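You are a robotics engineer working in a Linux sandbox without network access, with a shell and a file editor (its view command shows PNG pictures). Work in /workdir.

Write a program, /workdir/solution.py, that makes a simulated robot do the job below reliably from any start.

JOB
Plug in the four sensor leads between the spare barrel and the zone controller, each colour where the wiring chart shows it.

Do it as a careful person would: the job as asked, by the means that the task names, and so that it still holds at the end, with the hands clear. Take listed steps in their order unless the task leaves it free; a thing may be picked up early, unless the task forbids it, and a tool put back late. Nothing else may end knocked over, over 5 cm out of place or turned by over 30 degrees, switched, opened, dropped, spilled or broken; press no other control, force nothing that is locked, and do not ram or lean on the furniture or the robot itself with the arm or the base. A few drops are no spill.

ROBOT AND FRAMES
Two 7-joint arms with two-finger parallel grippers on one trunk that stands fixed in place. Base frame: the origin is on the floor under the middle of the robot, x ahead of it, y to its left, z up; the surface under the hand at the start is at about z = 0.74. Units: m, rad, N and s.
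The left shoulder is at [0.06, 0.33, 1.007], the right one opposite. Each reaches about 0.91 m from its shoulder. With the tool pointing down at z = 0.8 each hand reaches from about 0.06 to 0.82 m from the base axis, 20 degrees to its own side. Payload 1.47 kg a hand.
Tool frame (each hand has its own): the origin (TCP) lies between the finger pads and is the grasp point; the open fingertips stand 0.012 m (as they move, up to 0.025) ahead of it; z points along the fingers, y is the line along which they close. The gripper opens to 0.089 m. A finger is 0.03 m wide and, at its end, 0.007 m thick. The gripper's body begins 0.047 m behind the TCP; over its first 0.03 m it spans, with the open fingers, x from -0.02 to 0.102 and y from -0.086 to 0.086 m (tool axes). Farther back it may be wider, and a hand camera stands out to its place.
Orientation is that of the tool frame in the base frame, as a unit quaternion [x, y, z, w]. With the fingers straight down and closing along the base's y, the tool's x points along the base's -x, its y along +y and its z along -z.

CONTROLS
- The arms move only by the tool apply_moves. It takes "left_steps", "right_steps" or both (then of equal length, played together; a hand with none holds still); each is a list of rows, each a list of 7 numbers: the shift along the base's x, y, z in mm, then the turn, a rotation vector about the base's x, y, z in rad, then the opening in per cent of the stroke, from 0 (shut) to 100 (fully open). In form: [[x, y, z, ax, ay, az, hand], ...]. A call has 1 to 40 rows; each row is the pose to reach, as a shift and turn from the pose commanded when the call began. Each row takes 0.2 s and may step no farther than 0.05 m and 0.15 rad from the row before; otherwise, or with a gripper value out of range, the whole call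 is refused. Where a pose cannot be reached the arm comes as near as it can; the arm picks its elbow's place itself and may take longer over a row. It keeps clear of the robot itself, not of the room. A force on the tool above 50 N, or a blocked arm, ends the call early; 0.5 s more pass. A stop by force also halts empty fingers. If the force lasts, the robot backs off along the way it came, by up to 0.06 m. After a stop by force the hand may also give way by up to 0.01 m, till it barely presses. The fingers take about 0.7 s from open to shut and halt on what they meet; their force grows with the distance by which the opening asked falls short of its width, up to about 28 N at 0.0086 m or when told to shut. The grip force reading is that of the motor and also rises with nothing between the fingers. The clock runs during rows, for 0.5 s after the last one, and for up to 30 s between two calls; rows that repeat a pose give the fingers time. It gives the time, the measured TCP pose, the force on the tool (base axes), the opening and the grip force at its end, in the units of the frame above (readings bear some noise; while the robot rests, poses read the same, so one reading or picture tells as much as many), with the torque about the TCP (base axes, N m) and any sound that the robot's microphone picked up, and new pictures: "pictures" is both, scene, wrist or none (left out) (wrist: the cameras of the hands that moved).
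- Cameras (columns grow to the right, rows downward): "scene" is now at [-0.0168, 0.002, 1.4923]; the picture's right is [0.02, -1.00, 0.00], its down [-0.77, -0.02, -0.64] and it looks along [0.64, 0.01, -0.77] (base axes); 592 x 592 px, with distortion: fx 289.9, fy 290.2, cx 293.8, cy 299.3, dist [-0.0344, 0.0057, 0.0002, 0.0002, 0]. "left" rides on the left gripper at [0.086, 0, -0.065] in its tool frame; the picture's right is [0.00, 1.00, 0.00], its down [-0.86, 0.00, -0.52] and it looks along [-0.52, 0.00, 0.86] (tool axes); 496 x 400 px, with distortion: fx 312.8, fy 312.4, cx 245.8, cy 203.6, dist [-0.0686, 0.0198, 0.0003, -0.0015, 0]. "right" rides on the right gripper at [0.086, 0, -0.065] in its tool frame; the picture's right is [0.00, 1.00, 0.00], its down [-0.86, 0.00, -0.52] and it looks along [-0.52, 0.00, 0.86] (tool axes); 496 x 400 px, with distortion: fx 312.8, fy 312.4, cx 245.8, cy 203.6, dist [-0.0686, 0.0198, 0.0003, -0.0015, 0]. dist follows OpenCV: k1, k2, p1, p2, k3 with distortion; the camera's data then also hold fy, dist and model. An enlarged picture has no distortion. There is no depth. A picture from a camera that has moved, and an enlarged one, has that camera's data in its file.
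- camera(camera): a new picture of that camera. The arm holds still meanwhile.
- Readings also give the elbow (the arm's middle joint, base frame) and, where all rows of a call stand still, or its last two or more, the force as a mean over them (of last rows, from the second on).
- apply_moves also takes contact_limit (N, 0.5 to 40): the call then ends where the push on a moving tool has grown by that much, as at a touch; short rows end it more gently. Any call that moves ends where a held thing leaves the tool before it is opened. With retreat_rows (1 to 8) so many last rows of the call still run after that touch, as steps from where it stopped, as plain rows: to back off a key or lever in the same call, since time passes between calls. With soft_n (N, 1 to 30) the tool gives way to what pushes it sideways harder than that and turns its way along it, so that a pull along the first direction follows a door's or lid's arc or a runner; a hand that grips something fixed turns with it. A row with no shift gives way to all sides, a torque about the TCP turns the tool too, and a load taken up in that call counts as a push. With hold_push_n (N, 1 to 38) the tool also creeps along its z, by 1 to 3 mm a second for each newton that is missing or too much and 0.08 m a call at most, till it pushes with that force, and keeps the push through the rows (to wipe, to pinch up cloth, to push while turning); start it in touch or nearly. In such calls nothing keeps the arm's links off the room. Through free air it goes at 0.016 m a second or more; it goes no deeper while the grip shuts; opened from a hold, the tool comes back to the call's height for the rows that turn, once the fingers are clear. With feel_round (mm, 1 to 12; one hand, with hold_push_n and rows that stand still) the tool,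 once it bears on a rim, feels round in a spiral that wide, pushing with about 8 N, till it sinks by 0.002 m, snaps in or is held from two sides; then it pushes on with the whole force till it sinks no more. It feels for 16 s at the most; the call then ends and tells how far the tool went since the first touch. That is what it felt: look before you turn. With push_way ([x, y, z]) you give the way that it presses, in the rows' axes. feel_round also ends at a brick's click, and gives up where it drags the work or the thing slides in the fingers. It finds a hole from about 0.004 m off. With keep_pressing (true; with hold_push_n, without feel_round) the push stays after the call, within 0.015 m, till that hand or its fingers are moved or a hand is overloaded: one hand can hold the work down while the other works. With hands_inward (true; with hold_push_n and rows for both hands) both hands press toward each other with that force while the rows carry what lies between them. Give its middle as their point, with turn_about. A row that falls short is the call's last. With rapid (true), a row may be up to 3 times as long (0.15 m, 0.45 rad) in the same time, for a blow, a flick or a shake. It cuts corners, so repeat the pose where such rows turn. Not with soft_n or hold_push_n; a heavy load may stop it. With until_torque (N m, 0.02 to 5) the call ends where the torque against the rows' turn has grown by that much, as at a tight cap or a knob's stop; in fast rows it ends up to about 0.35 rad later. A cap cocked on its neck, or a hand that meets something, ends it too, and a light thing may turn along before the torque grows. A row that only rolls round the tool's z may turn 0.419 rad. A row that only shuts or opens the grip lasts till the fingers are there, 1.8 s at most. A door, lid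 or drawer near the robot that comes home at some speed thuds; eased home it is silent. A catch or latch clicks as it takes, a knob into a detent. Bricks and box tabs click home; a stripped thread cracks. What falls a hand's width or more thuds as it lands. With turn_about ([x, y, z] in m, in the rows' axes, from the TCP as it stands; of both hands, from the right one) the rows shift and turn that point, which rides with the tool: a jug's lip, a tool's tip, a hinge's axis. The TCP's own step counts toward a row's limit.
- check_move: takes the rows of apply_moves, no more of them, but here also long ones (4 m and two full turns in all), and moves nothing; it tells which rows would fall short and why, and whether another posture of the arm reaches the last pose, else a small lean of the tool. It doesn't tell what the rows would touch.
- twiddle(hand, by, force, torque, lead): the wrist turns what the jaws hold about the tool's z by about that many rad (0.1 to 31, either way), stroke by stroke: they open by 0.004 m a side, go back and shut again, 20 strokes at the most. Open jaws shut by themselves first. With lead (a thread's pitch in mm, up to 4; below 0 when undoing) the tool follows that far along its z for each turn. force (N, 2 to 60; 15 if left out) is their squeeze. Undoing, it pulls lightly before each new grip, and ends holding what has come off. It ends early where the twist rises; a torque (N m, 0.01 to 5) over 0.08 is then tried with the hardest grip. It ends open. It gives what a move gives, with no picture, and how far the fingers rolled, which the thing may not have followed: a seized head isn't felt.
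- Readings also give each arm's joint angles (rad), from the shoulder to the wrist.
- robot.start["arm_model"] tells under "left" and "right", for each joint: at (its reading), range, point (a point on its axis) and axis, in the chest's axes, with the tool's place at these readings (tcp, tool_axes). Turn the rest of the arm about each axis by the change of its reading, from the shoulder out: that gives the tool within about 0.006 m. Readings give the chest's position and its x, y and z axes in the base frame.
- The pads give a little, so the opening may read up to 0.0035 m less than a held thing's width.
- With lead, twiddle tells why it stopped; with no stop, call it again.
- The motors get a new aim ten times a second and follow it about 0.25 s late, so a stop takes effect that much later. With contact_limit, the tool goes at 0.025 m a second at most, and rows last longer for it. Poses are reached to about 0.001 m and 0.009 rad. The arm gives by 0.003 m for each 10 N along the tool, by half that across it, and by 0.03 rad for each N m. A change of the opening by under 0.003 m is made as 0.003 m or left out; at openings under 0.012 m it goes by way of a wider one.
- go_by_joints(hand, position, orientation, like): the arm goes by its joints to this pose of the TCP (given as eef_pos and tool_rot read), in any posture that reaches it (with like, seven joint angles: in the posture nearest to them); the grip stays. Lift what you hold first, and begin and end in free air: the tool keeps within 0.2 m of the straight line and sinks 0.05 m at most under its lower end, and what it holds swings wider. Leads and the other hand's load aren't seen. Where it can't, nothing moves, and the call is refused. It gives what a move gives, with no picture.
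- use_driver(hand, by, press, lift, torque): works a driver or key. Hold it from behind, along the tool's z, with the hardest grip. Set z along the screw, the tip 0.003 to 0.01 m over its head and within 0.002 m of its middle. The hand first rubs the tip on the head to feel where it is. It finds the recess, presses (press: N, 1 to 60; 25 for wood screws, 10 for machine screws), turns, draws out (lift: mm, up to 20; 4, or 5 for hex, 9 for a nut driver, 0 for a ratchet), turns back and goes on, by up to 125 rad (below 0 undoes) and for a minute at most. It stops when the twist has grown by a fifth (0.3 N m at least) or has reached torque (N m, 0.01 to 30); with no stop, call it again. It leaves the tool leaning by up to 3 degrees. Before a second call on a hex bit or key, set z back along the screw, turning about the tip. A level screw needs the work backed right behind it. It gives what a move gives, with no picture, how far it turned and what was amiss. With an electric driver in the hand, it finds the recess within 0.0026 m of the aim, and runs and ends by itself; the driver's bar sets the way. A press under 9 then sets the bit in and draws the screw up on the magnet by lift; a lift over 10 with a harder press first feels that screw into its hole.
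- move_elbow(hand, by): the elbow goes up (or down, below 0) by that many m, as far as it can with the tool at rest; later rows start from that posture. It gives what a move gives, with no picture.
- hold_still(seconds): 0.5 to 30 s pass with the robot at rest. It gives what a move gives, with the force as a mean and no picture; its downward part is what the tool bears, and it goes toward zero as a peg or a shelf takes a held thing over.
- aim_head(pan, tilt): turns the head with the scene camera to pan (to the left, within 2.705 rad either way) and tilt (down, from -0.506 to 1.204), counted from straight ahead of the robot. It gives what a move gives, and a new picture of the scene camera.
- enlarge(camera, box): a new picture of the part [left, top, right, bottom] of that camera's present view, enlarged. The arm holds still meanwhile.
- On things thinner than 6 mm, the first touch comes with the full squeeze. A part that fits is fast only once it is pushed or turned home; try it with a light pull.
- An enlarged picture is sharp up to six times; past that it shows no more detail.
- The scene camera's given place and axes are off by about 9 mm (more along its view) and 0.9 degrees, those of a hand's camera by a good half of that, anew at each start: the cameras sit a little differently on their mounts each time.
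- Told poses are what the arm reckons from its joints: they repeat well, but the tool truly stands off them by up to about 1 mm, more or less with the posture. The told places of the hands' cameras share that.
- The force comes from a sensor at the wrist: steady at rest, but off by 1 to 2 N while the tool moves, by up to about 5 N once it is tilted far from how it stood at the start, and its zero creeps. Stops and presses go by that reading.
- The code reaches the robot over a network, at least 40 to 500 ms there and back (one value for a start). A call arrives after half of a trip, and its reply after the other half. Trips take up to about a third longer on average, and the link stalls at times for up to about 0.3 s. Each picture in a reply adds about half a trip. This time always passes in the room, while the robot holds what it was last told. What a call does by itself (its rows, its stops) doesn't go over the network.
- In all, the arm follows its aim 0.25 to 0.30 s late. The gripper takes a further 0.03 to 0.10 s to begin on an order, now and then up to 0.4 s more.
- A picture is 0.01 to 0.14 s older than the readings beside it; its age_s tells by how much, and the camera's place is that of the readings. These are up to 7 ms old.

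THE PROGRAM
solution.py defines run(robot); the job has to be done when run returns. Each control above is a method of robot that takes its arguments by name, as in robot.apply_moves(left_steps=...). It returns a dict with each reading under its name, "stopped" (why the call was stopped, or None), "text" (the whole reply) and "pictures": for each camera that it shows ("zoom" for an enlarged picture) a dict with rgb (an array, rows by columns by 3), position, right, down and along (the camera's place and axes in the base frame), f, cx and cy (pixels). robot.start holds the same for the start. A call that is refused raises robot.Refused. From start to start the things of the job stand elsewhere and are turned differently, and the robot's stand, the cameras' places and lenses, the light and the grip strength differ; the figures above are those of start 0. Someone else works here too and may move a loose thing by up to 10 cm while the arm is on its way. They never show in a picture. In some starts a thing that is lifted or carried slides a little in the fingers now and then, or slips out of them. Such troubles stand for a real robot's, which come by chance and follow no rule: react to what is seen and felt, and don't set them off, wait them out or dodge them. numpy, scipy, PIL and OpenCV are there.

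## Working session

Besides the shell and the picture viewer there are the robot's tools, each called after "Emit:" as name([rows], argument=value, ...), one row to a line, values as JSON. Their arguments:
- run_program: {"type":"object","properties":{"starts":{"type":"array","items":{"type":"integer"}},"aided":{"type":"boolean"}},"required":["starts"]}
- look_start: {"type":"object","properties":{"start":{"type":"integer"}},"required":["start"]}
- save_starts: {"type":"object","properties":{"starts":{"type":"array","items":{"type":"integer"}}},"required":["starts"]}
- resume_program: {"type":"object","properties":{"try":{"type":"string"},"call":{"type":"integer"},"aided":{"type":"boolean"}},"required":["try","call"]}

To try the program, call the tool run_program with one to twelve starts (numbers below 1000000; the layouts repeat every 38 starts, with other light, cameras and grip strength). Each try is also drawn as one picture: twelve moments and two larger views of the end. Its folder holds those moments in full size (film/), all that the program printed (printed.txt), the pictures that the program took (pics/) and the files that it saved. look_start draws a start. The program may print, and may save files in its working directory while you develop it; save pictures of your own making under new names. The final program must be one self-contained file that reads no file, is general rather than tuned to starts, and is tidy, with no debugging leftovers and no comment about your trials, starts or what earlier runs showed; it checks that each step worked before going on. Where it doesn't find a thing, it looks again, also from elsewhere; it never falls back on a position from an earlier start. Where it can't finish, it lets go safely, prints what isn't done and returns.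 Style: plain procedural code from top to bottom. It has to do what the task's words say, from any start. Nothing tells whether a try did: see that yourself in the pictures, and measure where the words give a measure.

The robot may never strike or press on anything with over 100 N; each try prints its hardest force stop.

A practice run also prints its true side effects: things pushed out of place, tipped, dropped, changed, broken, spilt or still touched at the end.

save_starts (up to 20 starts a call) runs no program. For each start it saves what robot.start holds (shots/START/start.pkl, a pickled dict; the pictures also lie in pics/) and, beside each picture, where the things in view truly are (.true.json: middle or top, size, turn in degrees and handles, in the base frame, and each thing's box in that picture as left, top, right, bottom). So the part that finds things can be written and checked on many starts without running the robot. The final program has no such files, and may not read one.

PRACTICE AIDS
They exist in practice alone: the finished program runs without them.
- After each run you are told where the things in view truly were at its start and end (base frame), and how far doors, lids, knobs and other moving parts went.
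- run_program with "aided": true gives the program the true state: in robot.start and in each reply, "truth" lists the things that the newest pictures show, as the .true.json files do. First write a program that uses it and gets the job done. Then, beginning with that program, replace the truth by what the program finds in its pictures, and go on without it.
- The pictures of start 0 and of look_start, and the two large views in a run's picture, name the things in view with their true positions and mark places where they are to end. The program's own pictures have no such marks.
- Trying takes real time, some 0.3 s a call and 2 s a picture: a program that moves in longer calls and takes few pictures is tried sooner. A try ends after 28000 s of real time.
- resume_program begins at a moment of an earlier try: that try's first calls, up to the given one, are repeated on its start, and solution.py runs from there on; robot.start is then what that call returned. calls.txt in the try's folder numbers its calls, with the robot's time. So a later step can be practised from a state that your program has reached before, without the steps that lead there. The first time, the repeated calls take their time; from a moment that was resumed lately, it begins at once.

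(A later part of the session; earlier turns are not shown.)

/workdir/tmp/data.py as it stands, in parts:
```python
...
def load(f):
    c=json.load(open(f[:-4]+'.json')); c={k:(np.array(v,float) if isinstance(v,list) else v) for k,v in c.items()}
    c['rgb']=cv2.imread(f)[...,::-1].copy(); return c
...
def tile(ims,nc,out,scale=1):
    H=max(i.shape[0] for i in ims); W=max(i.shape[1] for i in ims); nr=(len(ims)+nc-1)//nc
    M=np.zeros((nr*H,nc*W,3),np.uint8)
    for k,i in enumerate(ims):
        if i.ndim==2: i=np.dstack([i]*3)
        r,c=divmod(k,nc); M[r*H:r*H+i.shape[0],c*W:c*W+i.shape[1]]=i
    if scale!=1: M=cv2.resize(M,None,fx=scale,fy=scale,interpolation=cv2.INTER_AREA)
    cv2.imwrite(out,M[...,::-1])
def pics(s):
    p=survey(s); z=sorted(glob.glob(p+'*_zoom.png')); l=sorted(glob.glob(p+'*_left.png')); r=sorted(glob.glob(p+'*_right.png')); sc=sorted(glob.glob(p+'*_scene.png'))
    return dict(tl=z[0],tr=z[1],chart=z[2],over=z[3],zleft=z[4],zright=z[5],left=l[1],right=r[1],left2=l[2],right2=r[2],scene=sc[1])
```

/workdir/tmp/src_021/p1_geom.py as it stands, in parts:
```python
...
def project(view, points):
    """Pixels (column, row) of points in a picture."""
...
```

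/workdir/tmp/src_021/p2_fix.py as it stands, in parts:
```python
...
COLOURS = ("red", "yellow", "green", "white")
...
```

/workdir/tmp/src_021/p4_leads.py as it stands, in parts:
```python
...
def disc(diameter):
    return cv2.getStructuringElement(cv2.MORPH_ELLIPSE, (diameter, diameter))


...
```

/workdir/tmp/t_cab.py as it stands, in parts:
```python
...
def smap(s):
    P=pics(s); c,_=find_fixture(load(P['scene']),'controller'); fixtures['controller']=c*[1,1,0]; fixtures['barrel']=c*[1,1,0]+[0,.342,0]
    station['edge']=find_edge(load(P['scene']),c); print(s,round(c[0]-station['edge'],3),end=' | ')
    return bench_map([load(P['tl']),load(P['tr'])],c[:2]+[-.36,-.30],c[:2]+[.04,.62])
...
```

```bash
cd /workdir && cat src/p7_plan.py src/dev_a.py
```

```text
# ---------------------------------------------------------------- deciding what to do next
# Costs are in metres of travel, or what is taken to be as bad.

CABLE_LENGTH = 0.50
plugged = set()      # (colour, hand) for each plug that is home
setbacks = []        # (hand, grasp) for each grasp that led to nothing


def survey(robot):
    """Takes the hands out of the way and maps the bench with the head camera."""
    park(robot)
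    face = max(pose[0] for pose in fixtures.values())
    low, high = (station["edge"] - 0.03, fixtures["controller"][1] - 0.30), (face + 0.05, fixtures["barrel"][1] + 0.33)
    halves = np.linspace(low[1], high[1], 3)
    views = [head_zoom(robot, head["wide"], [[x, y, PLUG_Z] for x in (low[0], high[0]) for y in (a - 0.01, b + 0.01)])
             for a, b in zip(halves, halves[1:])]
    return bench_map(views, low, high)


def seated_pose(colour, hand):
    """Pose of a lead's plug when it is home in the fixture that this hand serves."""
    fixture = FIXTURES[hand]
    pose = fixtures[fixture]
    return shifted(np.r_[place(socket_points(fixture), pose)[station["wiring"][colour][fixture], :2], pose[2]], -0.013)


def grasp_cost(bench, hand, part, poses):
    cost = 4 * np.maximum(hindrance(bench, hand, part, poses, 0.003) - 0.01, 0)
    for tried_hand, tried in setbacks:
        cost = cost + 0.15 * (tried_hand == hand) * (distance(tried, poses) < 0.02) * (abs(wrap(tried[2] - poses[..., 2])) < 30)
    return cost


def loop_cost(left, right):
    """A cost if the cable ends in a loop when the left hand takes the one plug and the right hand the other."""
    chord = bearing(left, right)
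    turning = wrap(chord - left[..., 2] - 180) + wrap(right[..., 2] - chord)
    return 0.6 * (abs(turning + wrist_yaw("left", left) - wrist_yaw("right", right) - 180) > 180)


def arm_outline(hand, poses):
    """Points along the middle of a gripper and its forearm, seen from above."""
    toward_shoulder = np.concatenate([poses[..., :2], bearing(poses, shoulder(hand))[..., None]], -1)
    return np.stack([shifted(poses, -0.055)] + [shifted(toward_shoulder, length) for length in (0.0, 0.06, 0.12, 0.18, 0.24)], -2)


def plan_pair(bench, plugs):
    """The best way to get one plug into each hand: (cost, [(hand, grasp), (hand, grasp)], where the first hand waits)."""
    best = np.inf, None, None
    for grasps in (shifted(plugs, -GRIP_BACK), shifted(plugs[::-1], -GRIP_BACK)):
        pairs = list(zip(SIDE, grasps))
        cost = loop_cost(*grasps) + 3 * sum(grasp_cost(bench, hand, "plug", grasp) for hand, grasp in pairs)
        for (first, grasp), (second, other) in (pairs, pairs[::-1]):
            spots = grid(grasp, (0.26, 0.26, 0), (0.01, 0.01, 1))
            ahead, left = in_frame(spots, grasp)
            toward_other = left * np.sign(in_frame(other, grasp)[1])
            gap = distance(arm_outline(first, spots)[:, :, None], arm_outline(second, other)).min((1, 2))
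            able = (reaches(first, spots, 0.02) & (gap > 0.16) & (distance(spots, other) < 0.36)
                    & (spots[:, 0] > station["edge"] + 0.01) & (spots[:, 0] < fixtures["controller"][0] - 0.05))
            total = np.where(able, cost + 0.3 * distance(grasp, spots) + 0.8 * np.maximum(ahead, 0) + 2 * np.maximum(toward_other, 0), np.inf)
            if total.min() < best[0]:
                best = total.min(), [(first, grasp), (second, other)], spots[total.argmin()]
    return best


def room_map(bench, colour):
    """For each cell, how far it is to the nearest thing other than this lead."""
    own = cv2.dilate(np.uint8(bench[colour] > 0.25), disc(11))
    for plug in find_plugs(bench, colour):
        cv2.circle(own, tuple(int(v) for v in cells(bench, plug)), 32, 1, -1)
    others = np.max([bench[other] for other in COLOURS if other != colour], 0) > 0.4
    taken = cv2.morphologyEx(np.uint8((bench["taken"] > 0.5) & (own == 0)), cv2.MORPH_OPEN, disc(3)) | others
    return cv2.distanceTransform(np.uint8(taken == 0), cv2.DIST_L2, 3) * CELL


def landing_cost(bench, room, hands, spots):
    """What speaks against a plug coming to lie at each of these poses, for these hands to take."""
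    clear = sample(room, cells(bench, place(patch((-50, -25, 0, 25), (0,)), spots))).min(-1)
    cost = 6 * np.maximum(0.06 - clear, 0) + 4 * np.maximum(station["edge"] + 0.08 - spots[:, 0], 0)
    for hand in hands:
        cost = cost + sum(0.1 * ~fits(hand, spots, spare) for spare in (0.01, 0.02, 0.03, 0.04, 0.05))
    return cost


def cable_grasps(bench, cable, cost):
    """For each hand and each way round, the best grasp of a cable whose poses have these costs: (cost, hand, grasp, index)."""
    for hand in SIDE:
        for flip in (0, 180):
            grasps = cable + [0, 0, flip]
            total = cost + grasp_cost(bench, hand, "cable", grasps)
            yield total.min(), hand, grasps[total.argmin()], total.argmin()


def release_cost(bench, room, hand, grasp, releases):
    turn = abs(wrist_yaw(hand, releases) - wrist_yaw(hand, grasp))
    middle = (fixtures["barrel"] + fixtures["controller"]) / 2
    able = fits(hand, releases, 0.01) & (releases[:, 0] > station["edge"] + 0.03) & (abs(releases[:, 1] - middle[1] - 0.05) < 0.4)
    return np.where(able, turn / 600 + 4 * np.maximum(0.03 - sample(room, cells(bench, releases)), 0), np.inf)


def plan_laying(bench, colour, plugs):
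    """The best way to lift a loose lead by its middle and lay it anew: (cost, hand, grasp, top, release)."""
    cable, room, best = find_cable(bench, colour), room_map(bench, colour), (np.inf,)
    if len(cable) < 5:
        return best
    lengths = trace(cable, shifted(plugs, -CORD_BACK)) if len(plugs) else CABLE_LENGTH / 2 - distance(np.median(cable, 0), cable)
    for cost, hand, grasp, index in cable_grasps(bench, cable, np.where(lengths > 0.02, abs(lengths - CABLE_LENGTH / 2), np.inf)):
        axis = bearing(grasp, plugs.mean(0)) if len(plugs) else grasp[2] + 90
        releases = grid(grasp, (0.24, 0.24, 60), (0.015, 0.015, 10))
        trails = releases + [0, 0, axis - grasp[2]]
        stagger = min(abs(lengths[index] - CABLE_LENGTH / 2), 0.05)
        total = cost + 0.5 * distance(grasp, releases) + release_cost(bench, room, hand, grasp, releases) + sum(
            0.5 * landing_cost(bench, room, SIDE, shifted(trails, CABLE_LENGTH / 2 + CORD_BACK + extra)) for extra in (-stagger, stagger))
        total[~reaches(hand, shifted(trails, 0.3))] = np.inf
        if total.min() < best[0]:
            top = np.r_[shifted(trails[total.argmin()], 0.3)[:2], BENCH_Z + 0.35]
            best = total.min(), hand, grasp, top, releases[total.argmin()]
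    return best


def plug_both(robot, colour, pairs, spot):
    """Takes a lead's plugs, one in each hand, and plugs them in."""
    (first, grasp), (second, other) = pairs
    if not take(robot, first, colour, "plug", grasp):
        setbacks.append(pairs[0])
    elif not (carry_plugs(robot, {first: np.r_[spot[:2], arms[first]["pose"][2:]]}) and take(robot, second, colour, "plug", other)):
        setbacks.append(pairs[1])
        if arms[second]["pose"][2] < BENCH_Z + 0.2:
            move(robot, second, [*(0.5 * arms[second]["pose"][:2] + [0.15, 0.23 * SIDE[second]]), BENCH_Z + 0.2])
        lay_down(robot, first, "plug", arms[first]["gripped"])
    else:
        plug_held(robot, [first, second], colour)


def plug_held(robot, hands, colour):
    """Plugs in what the hands hold; what doesn't go in is laid back on the bench."""
    going = bring_to_sockets(robot, hands, colour)
    for hand in hands:
        going = going and plug_in(robot, hand, colour)
        if going:
            plugged.add((colour, hand))
            let_go(robot, hand)
        else:
            lay_down(robot, hand, "plug", [fixtures["controller"][0] - 0.15, arms[hand]["pose"][1]])


def advance(robot, bench, colour):
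    """Does the one thing that best brings a lead on. Tells whether there was any."""
    wanting = [hand for hand in SIDE if (colour, hand) not in plugged]
    plugs = find_plugs(bench, colour)[:len(wanting)]
    if len(wanting) == 2:
        pairing = plan_pair(bench, plugs) if len(plugs) == 2 else (np.inf,)
        laying = plan_laying(bench, colour, plugs) if pairing[0] > 0.3 else (np.inf,)
        note(bench, colour, pairing, laying)
        if pairing[0] < laying[0] + 0.25:
            plug_both(robot, colour, *pairing[1:])
        elif laying[0] == np.inf:
            return False
        elif take(robot, laying[1], colour, "cable", laying[2]):
            lay_anew(robot, laying[1], *laying[3:])
        else:
            setbacks.append(laying[1:3])
        return True
    return False


def next_leads(bench, waiting):
    """The leads in the order to go on with: one that is half done, then those that will hang over least of the others."""
    def covers(colour):
        left, right = [seated_pose(colour, hand) for hand in SIDE]
        x, y = np.concatenate([np.zeros((0, 3))] + [cables[other] for other in waiting if other != colour]).T[:2]
        return np.sum((x > left[0] - 0.15) & (y < left[1]) & (y > right[1])) - 100 * np.max(cables[colour][:, 0], initial=0)

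    cables = {colour: find_cable(bench, colour) for colour in waiting}
    return sorted(waiting, key=lambda colour: (not any((colour, hand) in plugged for hand in SIDE), covers(colour)))


def run(robot):
    latest.update(robot.start)
    head["error"] = np.zeros(6)
    for hand in SIDE:
        arms[hand] = {"pose": np.zeros(5), "grip": 100, "error": np.zeros(6)}
        take_readings(hand)
    if not find_station(robot):
        print("Not done: the barrel, the controller or the wiring chart wasn't found; no lead is plugged in.")
        return
    for _ in range(STEPS):
        bench = survey(robot)
        waiting = [colour for colour in COLOURS if any((colour, hand) not in plugged for hand in SIDE)]
        if not any(advance(robot, bench, colour) for colour in next_leads(bench, waiting)):
            break


STEPS = 18
import pickle, re
LOG=open('log.txt','w')
def log(*a): print(*a,file=LOG,flush=True)
def extra(r):
    out=[]
    for l in r['text'].split('\n'):
        if l.startswith(('left_','right_','time','chest','head','left joints','right joints','stops so far')): continue
        out.append('STOP'+l[10:17] if 'changed by as much as was asked' in l else l[:200])
    return out
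TRACE=[None]
class Spy:
    def __init__(s,r): s.r=r; s.start=r.start; s.Refused=r.Refused; s.n=0
    def __getattr__(s,k):
        def f(**a):
            r=getattr(s.r,k)(**a); s.n+=1; NC[0]=s.n
            if k=='go_by_joints': log('   ',s.n,'by joints',a['hand'],extra(r))
            if k=='apply_moves':
                h='left' if 'left_steps' in a else 'right'; two='+r'+str(r['right_eef_pos'])+str(r['right_opening']) if len([x for x in a if 'steps' in x])>1 else ''; o=' '.join(f'{x[:4]}{v}' for x,v in a.items() if 'steps' not in x and x!='push_way')
                if TRACE[0]:
                    t,w,rest,L=TRACE[0]; d=(np.array(r[h+'_eef_pos'])-t)*1000; F=np.array(r[h+'_contact_force'])-rest
                    L.append((d[0],d[1],d[2],-F[0],'snap' in r['text']))
                    if r['stopped']: log('   ',s.n,extra(r))
                elif extra(r) or a[h+'_steps'][-1][6]==0 and not o: log('   ',s.n,h[0],o,r[h+'_eef_pos'],' '.join('%.0f'%v for v in (Rotation.from_quat(r[h+'_tool_rot'])*tool_rotation(0,0).inv()).as_euler('ZYX',degrees=True)),'o',r[h+'_opening'],two,*extra(r))
            return r
        return f
SHOTS=[]; NC=[0]; EV=[]
def shot(b,text,marks=()):
    im=np.ascontiguousarray(np.clip(np.exp(b['tint'])*[90,125,160],0,255).astype(np.uint8))
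    for p,col in marks:
        q=cells(b,place(patch((0,35),(0,)),p[:3])).astype(int); cv2.arrowedLine(im,tuple(map(int,q[0])),tuple(map(int,q[1])),col,3)
    im=np.ascontiguousarray(im[::-1,::-1][20:,40:-40]); cv2.putText(im,f'{len(SHOTS)} {text}',(5,im.shape[0]-6),0,.9,(255,255,255),2); SHOTS.append(im)
    H,W=SHOTS[0].shape[:2]; M=np.zeros((H*((len(SHOTS)+3)//4),W*4,3),np.uint8)
    for k,i in enumerate(SHOTS): M[k//4*H:k//4*H+H,k%4*W:k%4*W+W]=i[:H,:W]
    cv2.imwrite('maps.png',cv2.resize(M,None,fx=.45,fy=.45,interpolation=cv2.INTER_AREA)[...,::-1])
def f3(p): return None if p is None else '(%.3f %.3f %.0f)'%tuple(p[:3])
def note(bench,colour,P,L):
    if P[0]<L[0]+.25:
        log(len(SHOTS),'call',NC[0],colour,'PAIR %.2f/%.2f'%(P[0],L[0]),*[h+f3(g) for h,g in P[1]],f3(P[2])); EV.append(colour[0]+'P')
        shot(bench,f'{colour} pair {P[1][0][0]}',[(g,(255,0,255)) for h,g in P[1]]+([] if P[2] is None else [(P[2],(0,255,255))]))
    elif L[0]<np.inf:
        log(len(SHOTS),'call',NC[0],colour,'LAY %.2f/%.2f'%(P[0],L[0]),L[1],f3(L[2]),f3(L[3]),f3(L[4])); EV.append(colour[0]+'L')
        shot(bench,f'{colour} lay {L[1]}',[(L[2],(255,0,255)),(L[4],(0,255,255)),(np.r_[L[3][:2],bearing(L[4],L[3])],(255,128,0))])
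    else: log('call',NC[0],colour,'NONE'); EV.append(colour[0]+'0')
HELD=[]
def in_hand(robot,hands,colour,k):
    if k in (1,3):
        for h in hands:
            r=robot.camera(camera=h)
            HELD.append(dict(k=k,hand=h,colour=colour,view=r['pictures'][h],err=arms[h]['error'],pos=latest[h+'_eef_pos'],rot=latest[h+'_tool_rot'],gz=arms[h]['gripped'][2],truth=[t for t in r.get('truth',[]) if t['name']==colour+' sensor plug']))
        pickle.dump(HELD,open('held.pkl','wb'))
def spy_on(name,tag):
    f=globals()[name]
    def g(*a,**k):
        r=f(*a,**k)
        if r is None or r is False: log('  FAILED',name); EV.append(tag)
        return r
    globals()[name]=g
_press=press
def press(robot,hand,touch,way,rest):
    L=[]; TRACE[0]=(touch,way,rest,L); r=_press(robot,hand,touch,way,rest); TRACE[0]=None
    log('  press',r,' '.join('%.0f/%.0f%s'%(x[0],x[3],'*'*x[4]) for x in L),'| yz',*['%.1f,%.1f'%x[1:3] for x in (L[0],L[len(L)//2],L[-1])])
    if not r: EV.append('x')
    return r
spy_on('look_closely','(look)'); spy_on('take','(take)'); spy_on('plug_in','(plug)'); spy_on('carry_plugs','(carry)'); spy_on('lower','(low)')
_run=run
def run(robot):
    robot=Spy(robot); _run(robot); log(fixtures,station)
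    shot(survey(robot),'end'); print(len(plugged),' '.join(EV),latest['time'])
```

View /workdir/runs/021_start17/maps.png

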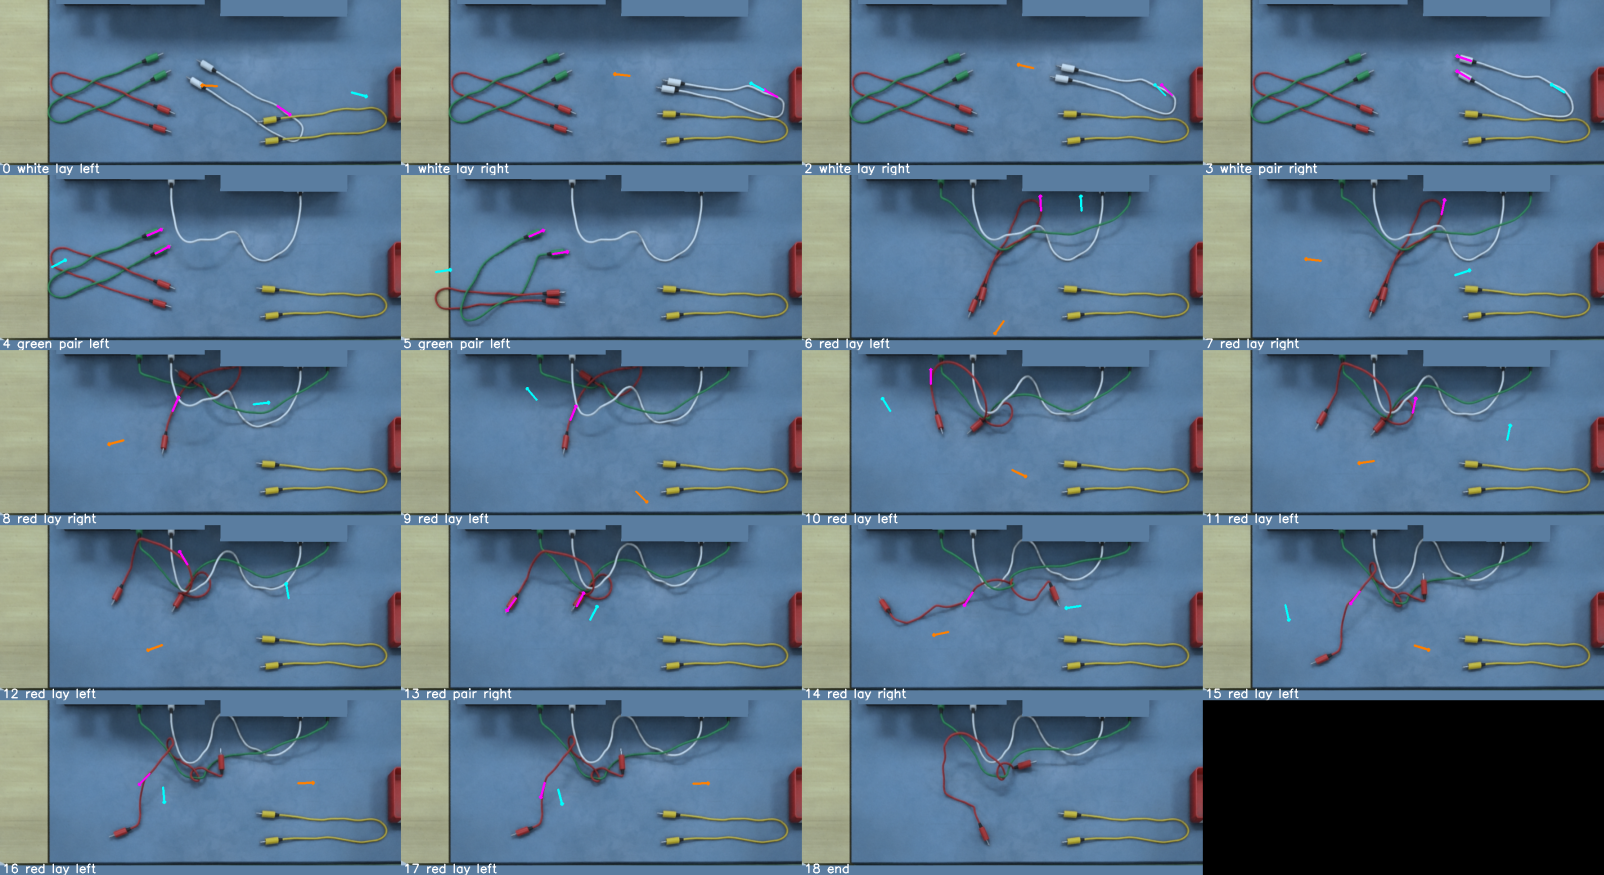

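```bash
cd /workdir && ls runs/021_start17 runs/021_start17/film; grep -E "call|FAILED|^  press|STOP" runs/021_start17/log.txt | cut -c1-200 | head -120; cat tmp/replay.py tmp/t_plan.py
```

```text
runs/021_start17:
calls.txt
film
film.png
held.pkl
log.txt
maps.png
pics
printed.txt
solution.py

runs/021_start17/film:
00_0s.png
01_37s.png
02_74s.png
03_113s.png
04_188s.png
05_282s.png
06_351s.png
07_505s.png
08_704s.png
09_927s.png
10_1030s.png
11_1180s.png
0 call 18 white LAY 0.64/0.21 left (0.304 -0.133 235) (0.349 0.001 1) (0.334 -0.298 255)
1 call 38 white LAY 8.02/0.06 right (0.324 -0.353 62) (0.372 -0.025 1) (0.339 -0.323 62)
2 call 60 white LAY 1.56/0.04 right (0.328 -0.339 45) (0.389 -0.031 1) (0.328 -0.324 45)
    66 r cont3 [0.332, -0.3394, 0.7655] 47 0 -0 o 0.022  STOP row 10
3 call 80 white PAIR 0.22/inf right(0.365 -0.110 60) left(0.405 -0.113 72) (0.335 -0.320 60)
  press True 5/2 6/4 7/6 9/4 10/8 11/10 11/11 14/11 15/12* 16/13 16/18 16/1 | yz 0.7,-0.5 1.0,0.2 0.8,-0.3
  press True 5/1 6/2 8/3 9/4 11/7 11/8 13/9 14/9* 16/11 16/14 16/1 | yz 0.3,-0.0 0.8,0.3 0.6,-0.2
4 call 142 green PAIR 0.23/inf left(0.365 0.138 -62) right(0.406 0.156 -66) (0.335 0.368 -62)
  FAILED look_closely
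  FAILED take
5 call 165 green PAIR 0.08/inf left(0.365 0.146 -82) right(0.403 0.198 -66) (0.325 0.406 -82)
    181 r cont3 [0.3962, 0.2077, 0.7672] -51 -6 0 o 0.0229  STOP row 10
    194 l cont3 [0.4722, 0.1596, 0.8221] 0 -6 -0 o 0.0127  STOP row 10
  press True 2/4 4/4 4/5 7/5 8/6 8/9 9/12 9/14 10/17 11/19 14/16* 15/18 15/23 14/-1 | yz -0.4,-0.1 0.4,0.5 0.6,-0.0
  press True 4/1 6/3 8/3 10/4 11/5 11/7 12/9 15/9 16/9* 17/10 17/16 16/2 | yz 0.6,-0.0 0.8,0.4 0.7,-0.3
6 call 230 red LAY 1.93/0.24 left (0.460 -0.048 4) (0.215 0.035 1) (0.460 -0.138 4)
    234 l cont6 [0.4597, -0.048, 0.7877] -3 -0 0 o 0.0217  STOP row 4 
  FAILED lower
  FAILED take
7 call 240 red LAY 2.05/0.21 right (0.452 -0.047 349) (0.349 0.221 1) (0.317 -0.077 289)
    245 r cont3 [0.4517, -0.0459, 0.7657] -17 -0 0 o 0.0217  STOP row 10
    248 r cont6 [0.3748, 0.1542, 1.017] -59 -1 0 o 0.0031  STOP row 17
    252 r cont3 [0.4522, -0.0463, 0.772] -16 -0 -0 o 0.0031  STOP row 10
  FAILED lower
8 call 258 red LAY inf/0.59 right (0.404 0.100 338) (0.340 0.209 1) (0.419 -0.080 278)
    263 r cont3 [0.405, 0.102, 0.7696] -22 0 -0 o 0.022  STOP row 10
  FAILED lower
  FAILED take
9 call 269 red LAY inf/0.60 left (0.384 0.107 340) (0.225 -0.039 1) (0.429 0.182 400)
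10 call 287 red LAY inf/0.32 left (0.464 0.197 1) (0.273 0.016 1) (0.404 0.287 31)
    292 l cont3 [0.4598, 0.193, 0.7735] -9 0 -0 o 0.0217  STOP row 7 
  FAILED lower
  FAILED take
11 call 298 red LAY inf/0.29 left (0.400 0.017 350) (0.294 0.103 1) (0.340 -0.193 350)
    303 l cont3 [0.3995, 0.0147, 0.7687] -16 0 1 o 0.022  STOP row 10
  FAILED lower
  FAILED take
12 call 309 red LAY inf/0.17 left (0.452 0.067 31) (0.274 0.123 1) (0.377 -0.158 11)
    316 l cont3 [0.4403, 0.0769, 0.769] 34 -0 -0 o 0.022  STOP row 10
  FAILED lower
  FAILED take
13 call 322 red PAIR 0.01/inf right(0.359 0.093 -27) left(0.377 0.228 144) (0.329 0.063 -27)
    347 r cont3 [0.4659, -0.1191, 0.7966] -0 -6 0 o 0.0127  STOP row 7 
  press False -3/3 -2/4 -0/5 1/7 2/8 4/9 4/13 4/16 4/20 4/23 5/25 5/26 5/29 7/30 8/31 6/6 | yz 0.0,-1.5 -2.1,-2.6 -1.8,-3.7
    365 r cont3 [0.4718, -0.1182, 0.7988] -0 -6 0 o 0.0127  STOP row 10
  press False 7/11 7/14 7/17 8/20 8/24 8/26 8/29 9/29 10/32 9/9 | yz -4.0,-3.8 -2.6,-3.3 -3.4,-5.1
  press False 9/10 9/12 9/15 10/18 10/21 10/24 10/26 10/29 10/32 10/8 | yz 0.3,-7.0 -1.1,-5.6 -0.1,-7.0
  FAILED plug_in
14 call 406 red LAY inf/0.37 right (0.390 0.104 147) (0.302 0.158 1) (0.360 -0.136 97)
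    414 r cont3 [0.3786, 0.115, 0.7658] 122 -0 -0 o 0.0223  STOP row 10
    417 r cont6 [0.3128, 0.1516, 1.0526] 100 -0 -0 o 0.0031  STOP row 15
15 call 430 red LAY inf/0.26 left (0.392 0.135 143) (0.272 0.013 1) (0.362 0.300 193)
  FAILED take
16 call 446 red LAY inf/0.23 left (0.376 0.151 135) (0.356 -0.179 1) (0.346 0.121 185)
  FAILED take
17 call 462 red LAY inf/0.22 left (0.356 0.164 165) (0.354 -0.166 1) (0.341 0.134 195)
from data import *
import time,sys,re
from numpy import array
for f in sorted(glob.glob('/workdir/src/p?_*.py')): exec(open(f).read())
CC=dict(zip(COLOURS,((255,0,0),(255,255,0),(0,255,0),(255,255,255))))
def replay(run,k):
    """map k of a run"""
    d=f'/workdir/runs/{run}/'
    if os.path.exists(d+'surveys.pkl'):
        S=pickle.load(open(d+'surveys.pkl','rb')); fixtures.update(S['fixtures']); station.update(S['station']); v,lo,hi,pl=S['maps'][k]
        plugged.clear(); plugged.update(pl); return bench_map(v,lo,hi)
    l=[x for x in open(d+'log.txt') if x.startswith("{'barrel'")][0]; a,b=l.split("} {'edge'",1)
    fixtures.update(eval(a+'}')); station.update(eval("{'edge'"+b))
    z=sorted(glob.glob(d+'pics/*_zoom.png'),key=lambda f:int(os.path.basename(f).split('_')[0]))[1:]
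    wide=load(sorted(glob.glob(d+'pics/*_scene.png'))[1]); rough={f:find_fixture(wide,f)[0] for f in SOCKETS}
    told,true=[np.array([[*p[f][:2],BENCH_Z+.09] for f in SOCKETS]) for p in (rough,fixtures)]
    e=least_squares(lambda e: np.r_[(project(corrected(wide,e),true)-project(wide,told)).ravel(),e/([.005]*3+[.01]*3)],np.zeros(6),x_scale=.01).x
    face=max(p[0] for p in fixtures.values())
    return bench_map([corrected(load(f),e) for f in z[2*k:2*k+2]],(station['edge']-.03,fixtures['controller'][1]-.3),(face+.05,fixtures['barrel'][1]+.33))
def pic(b): return np.ascontiguousarray(np.clip(np.exp(b['tint'])*[90,125,160],0,255).astype(np.uint8))
from t_cab import *
exec(open('../src/p5_move.py').read()+open('../src/p6_act.py').read()+open('../src/p7_plan.py').read())
station['wiring']={'red': {'barrel': 0, 'controller': 1}, 'yellow': {'barrel': 1, 'controller': 0}, 'green': {'barrel': 2, 'controller': 3}, 'white': {'barrel': 3, 'controller': 2}}
ims=[]
def arrow(p,col,n=30):
    q=cells(b,place(patch((0,n),(0,)),p[:3])).astype(int); cv2.arrowedLine(im,tuple(map(int,q[0])),tuple(map(int,q[1])),col,3)
def note(bench,colour,P,L):
    if P[0]<L[0]+.25:
        print(colour[0],'P%.2f'%P[0],P[1][0][0][0],end='; '); arrow(P[2],CC[colour]); cv2.line(im,*[tuple(map(int,cells(b,p))) for p in (P[2],P[1][0][1])],CC[colour],1)
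    elif L[0]<np.inf:
        print(colour[0],'P%.2f L%.2f'%(P[0],L[0]),L[1][0],end='; '); arrow(L[2],(255,0,255)); arrow(L[4],(0,255,255)); cv2.line(im,*[tuple(map(int,cells(b,p))) for p in (L[3],L[4])],(0,255,255),2)
    else: print(colour[0],'NONE',end='; ')
def take(*a): return False
for s in sys.argv[1:]:
    b=smap(int(s)); im=np.ascontiguousarray(np.clip(np.exp(b['tint'])*[90,125,160],0,255).astype(np.uint8))
    t=time.time(); o=next_leads(b,COLOURS)
    for k in o: setbacks.clear(); advance(None,b,k)
    im=np.ascontiguousarray(im[::-1,::-1][20:,20:-40]); cv2.putText(im,s,(5,im.shape[0]-6),0,1.1,(255,0,0),2); ims.append(im); print('%.1fs'%(time.time()-t))
tile(ims,4,'a.png',.46)
```

```bash
cd /workdir/tmp && cat data.py | head -40; cat t_cab.py | head -30; ls ../shots | tr '\n' ' '; python t_plan.py $(seq 0 23)
```

```text
import json, glob, numpy as np, cv2, os, pickle
def load(f):
    c=json.load(open(f[:-4]+'.json')); c={k:(np.array(v,float) if isinstance(v,list) else v) for k,v in c.items()}
    c['rgb']=cv2.imread(f)[...,::-1].copy(); return c
def survey(s):
    return [d for d in sorted(glob.glob(f'/workdir/runs/0*_start{s}')) if int(os.path.basename(d)[:3]) in (8,9)][0]+'/pics/'
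def things(s):
    T={}
    for c in ('scene','left','right'):
        for t in json.load(open(f'/workdir/shots/{s}/pics/000_{c}.true.json'))['things']: T[(t['name'],tuple(t['centre']))]=t
    return list(T.values())
def tile(ims,nc,out,scale=1):
    H=max(i.shape[0] for i in ims); W=max(i.shape[1] for i in ims); nr=(len(ims)+nc-1)//nc
    M=np.zeros((nr*H,nc*W,3),np.uint8)
    for k,i in enumerate(ims):
        if i.ndim==2: i=np.dstack([i]*3)
        r,c=divmod(k,nc); M[r*H:r*H+i.shape[0],c*W:c*W+i.shape[1]]=i
    if scale!=1: M=cv2.resize(M,None,fx=scale,fy=scale,interpolation=cv2.INTER_AREA)
    cv2.imwrite(out,M[...,::-1])
def pics(s):
    p=survey(s); z=sorted(glob.glob(p+'*_zoom.png')); l=sorted(glob.glob(p+'*_left.png')); r=sorted(glob.glob(p+'*_right.png')); sc=sorted(glob.glob(p+'*_scene.png'))
    return dict(tl=z[0],tr=z[1],chart=z[2],over=z[3],zleft=z[4],zright=z[5],left=l[1],right=r[1],left2=l[2],right2=r[2],scene=sc[1])
from data import *
import time,sys
exec(open('../src/p1_geom.py').read()+open('../src/p2_fix.py').read()+open('../src/p4_leads.py').read())
CC=dict(zip(COLOURS,((255,0,0),(255,255,0),(0,255,0),(255,255,255))))
def smap(s):
    P=pics(s); c,_=find_fixture(load(P['scene']),'controller'); fixtures['controller']=c*[1,1,0]; fixtures['barrel']=c*[1,1,0]+[0,.342,0]
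    station['edge']=find_edge(load(P['scene']),c); print(s,round(c[0]-station['edge'],3),end=' | ')
    return bench_map([load(P['tl']),load(P['tr'])],c[:2]+[-.36,-.30],c[:2]+[.04,.62])
def draw(b):
    im=np.ascontiguousarray(np.dstack([70*b['taken'],70*b['taken'],70*b['taken']+40]).astype(np.uint8))
    for k in COLOURS:
        for q in cells(b,find_cable(b,k)).round().astype(int): cv2.circle(im,tuple(map(int,q)),1,CC[k],-1)
        for p in find_plugs(b,k):
            q=cells(b,place(patch((0,30),(0,)),p[:3])).astype(int); cv2.arrowedLine(im,tuple(map(int,q[0])),tuple(map(int,q[1])),CC[k],2)
    return im[::-1,::-1]
if __name__=='__main__':
    ims=[draw(smap(int(s))) for s in sys.argv[1:]]
    tile(ims,3,'a.png',.56)
0 1 10 11 12 13 14 15 16 17 18 19 2 20 21 22 23 24 25 26 27 28 29 3 30 31 32 33 34 35 36 37 4 5 6 7 8 9 0 0.332 | w P0.04 r; y P0.06 r; g NONE; r P0.05 l; 1.5s
1 0.334 | w Pinf L0.05 r; y P0.06 r; g P0.05 l; r P0.17 r; 1.4s
2 0.324 | w Pinf L0.08 r; y P0.06 r; g P0.04 l; r P0.96 L0.29 l; 2.5s
3 0.32 | w Pinf L0.06 r; g Pinf L0.26 l; y P0.19 l; r P0.11 l; 2.8s
4 0.332 | w P0.04 r; g P0.65 L0.20 l; r P0.04 l; y P0.05 r; 1.5s
5 0.338 | w Pinf L0.06 r; y P0.10 r; g Pinf L0.13 l; r P0.13 r; 2.6s
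6 0.334 | w P0.64 L0.04 l; g Pinf L0.17 l; y P2.73 L0.15 l; r Pinf L0.29 l; 4.8s
7 0.326 | w P0.68 L0.13 r; g NONE; y P0.07 l; r P0.12 r; 2.7s
8 0.33 | w P0.05 r; y P0.05 l; g P0.66 L0.28 l; r P0.12 r; 1.5s
9 0.324 | w Pinf L0.10 r; y P0.06 r; g Pinf L0.12 l; r P0.10 l; 2.8s
10 0.326 | w Pinf L0.05 r; g P0.04 l; y P0.06 r; r P0.15 r; 1.6s
11 0.312 | w Pinf L0.44 r; y P0.04 l; g P0.04 l; r P0.10 r; 1.6s
12 0.34 | w Pinf L0.06 r; y P0.04 l; r P0.05 r; g P0.04 l; 1.4s
13 0.32 | w P0.06 r; y P0.15 l; r P0.14 r; g P0.04 l; 0.3s
14 0.328 | w Pinf L0.05 l; y P0.16 l; g Pinf L0.33 l; r P0.04 r; 2.6s
15 0.324 | w Pinf L0.20 r; y P0.04 l; g Pinf L0.23 l; r P0.05 r; 2.7s
16 0.334 | w Pinf L0.04 r; y P0.05 r; r P2.04 L0.20 l; g P0.05 l; 2.5s
17 0.34 | w P0.64 L0.19 l; g P0.19 l; y P1.10 L0.32 r; r P0.04 r; 1.9s
18 0.344 | w Pinf L0.05 r; g Pinf L0.22 l; y P0.04 l; r P0.06 l; 2.0s
19 0.328 | w P0.06 r; y P0.11 l; g Pinf L0.20 l; r P0.04 r; 1.1s
20 0.332 | w Pinf L0.05 r; g Pinf L0.22 l; y P0.10 l; r P0.17 r; 2.0s
21 0.324 | w P0.06 r; g Pinf L0.36 l; y P0.24 r; r P0.15 l; 1.2s
22 0.338 | w Pinf L0.13 r; g Pinf L0.12 l; y P0.04 l; r P3.21 L0.24 l; 3.2s
23 0.322 | w P0.07 r; g P0.04 l; y P0.76 L0.37 r; r P0.14 r; 1.2s
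```

```bash
cd /workdir/tmp && cat > t_all.py <<'E'
from t_cab import *
ims=[]
for s in sys.argv[1:]:
    b=smap(int(s)); im=np.ascontiguousarray(np.clip(np.exp(b['tint'])*[90,125,160],0,255).astype(np.uint8))
    im=np.ascontiguousarray(im[::-1,::-1][20:,20:-40]); cv2.putText(im,s,(5,im.shape[0]-6),0,1.1,(255,0,0),2); ims.append(im)
tile(ims,4,'a.png',.52)
E
python t_all.py $(seq 0 23) >/dev/null; python - <<'E'
import json
for s in range(24,38):
    T=json.load(open(f'/workdir/shots/{s}/pics/000_scene.true.json'))['things']
    if s==24: print([t['name'] for t in T])
E
```

```text
['red sensor lead', 'red sensor plug', 'red sensor plug', 'yellow sensor lead', 'yellow sensor plug', 'yellow sensor plug', 'green sensor lead', 'green sensor plug', 'green sensor plug', 'white sensor lead', 'white sensor plug', 'white sensor plug', 'empty spool', 'red scrap tray', 'empty spool']
```

View /workdir/tmp/a.png

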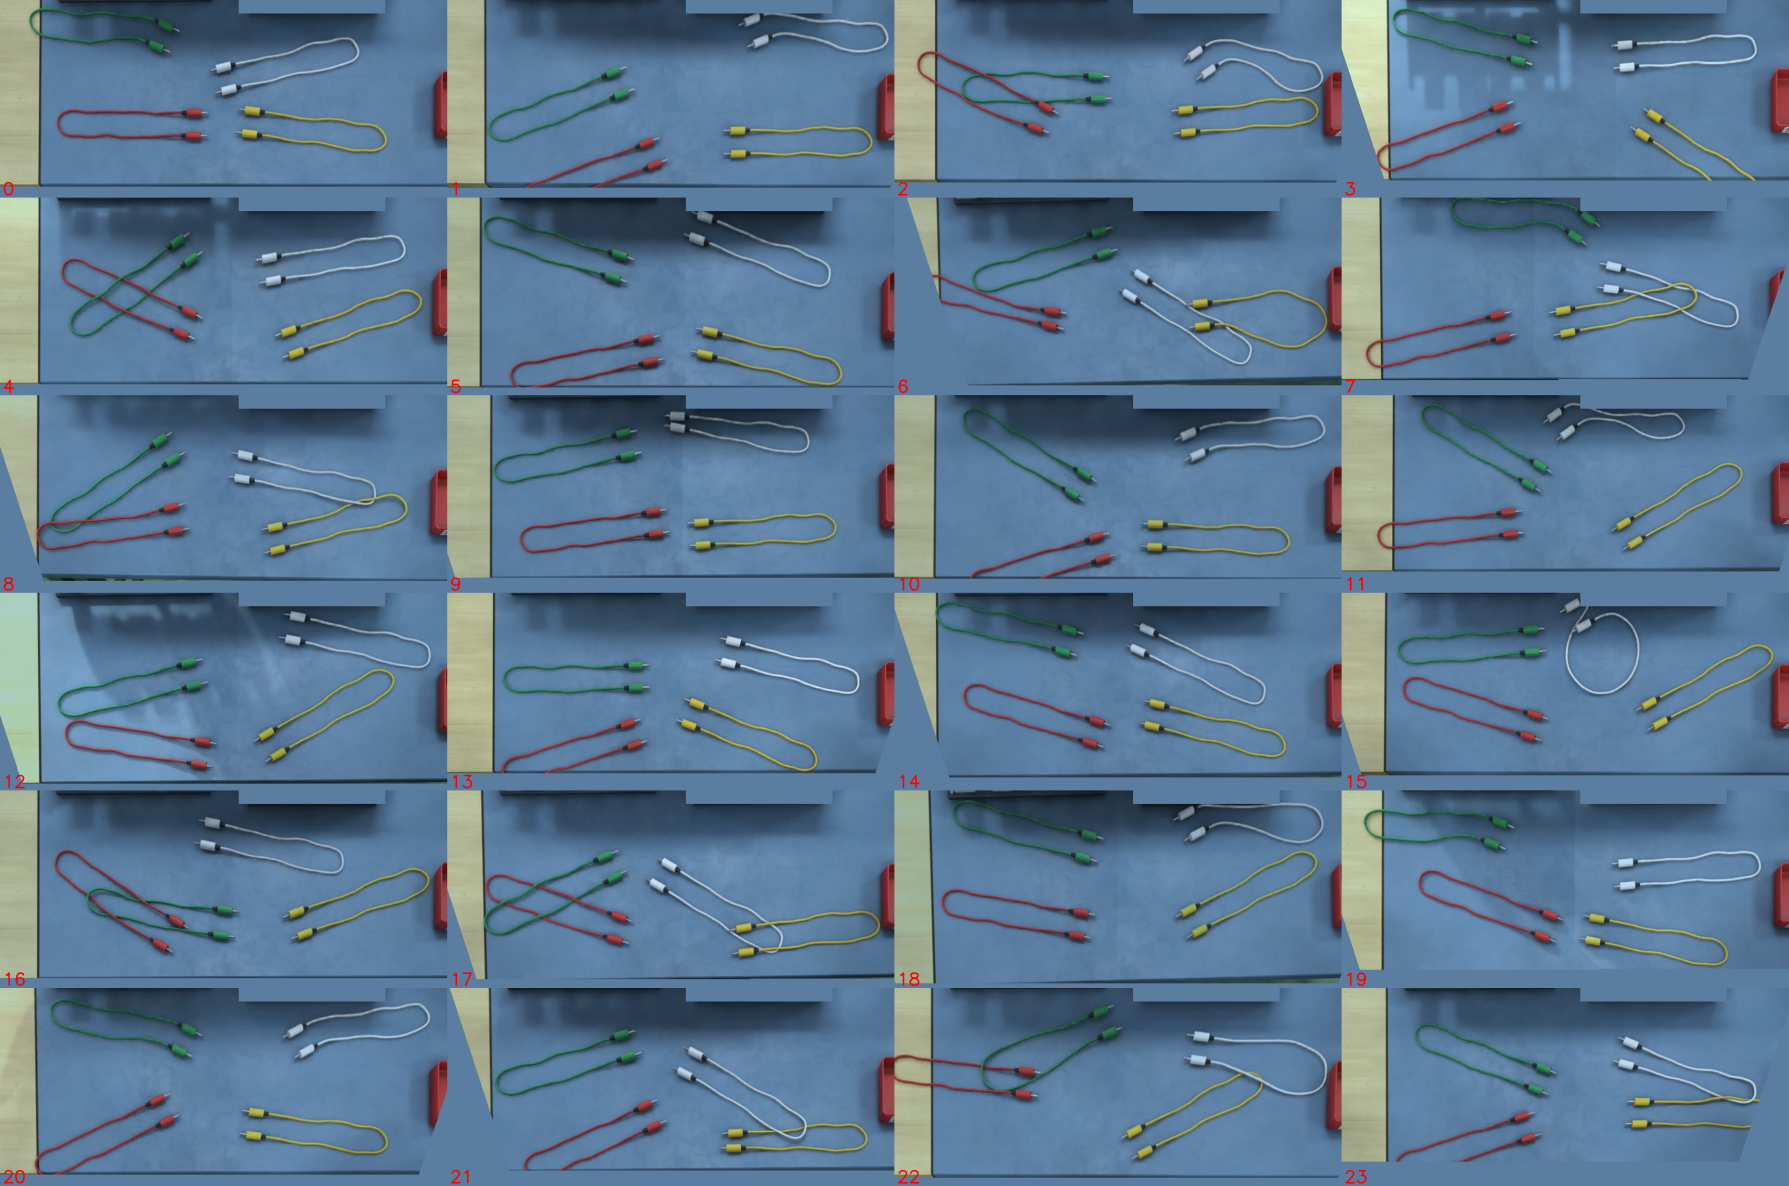

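```bash
cd /workdir/tmp && cat > t_x.py <<'E'
from t_cab import *
ims=[]
for s in (2,4,6,7,8,16,17,17,21,22,22,23):
    b=smap(s); P=pics(s)
    D={k:cv2.dilate(np.uint8(b[k]>.3),disc(9))>0 for k in COLOURS}
    X=[(D[p]&D[q]) for p,q in (('red','green'),('white','yellow'))]; X=[x for x in X if x.sum()>10]
    x=X[-1] if ims and last==s else X[0]; last=s
    c=b['points'][x].mean(0)
    g=np.stack(np.meshgrid(np.arange(.06,-.06,-.0003),np.arange(.09,-.09,-.0003),indexing='ij'),-1); pts=c+np.dstack([g,0*g[...,0]])
    best=None
    for v in (load(P['tl']),load(P['tr'])):
        px=project(v,pts).astype(np.float32); im=cv2.remap(v['rgb'],px,None,cv2.INTER_CUBIC)
        if best is None or (im.sum(2)>0).mean()>(best.sum(2)>0).mean(): best=im
    best=np.clip(best*(150/np.median(best[...,2])),0,255).astype(np.uint8)
    cv2.putText(best,str(s),(5,30),0,1.1,(255,0,0),2); ims.append(best)
tile(ims,4,'a.png',.65)
E
python t_x.py >/dev/null
```

```text
(no output)
```

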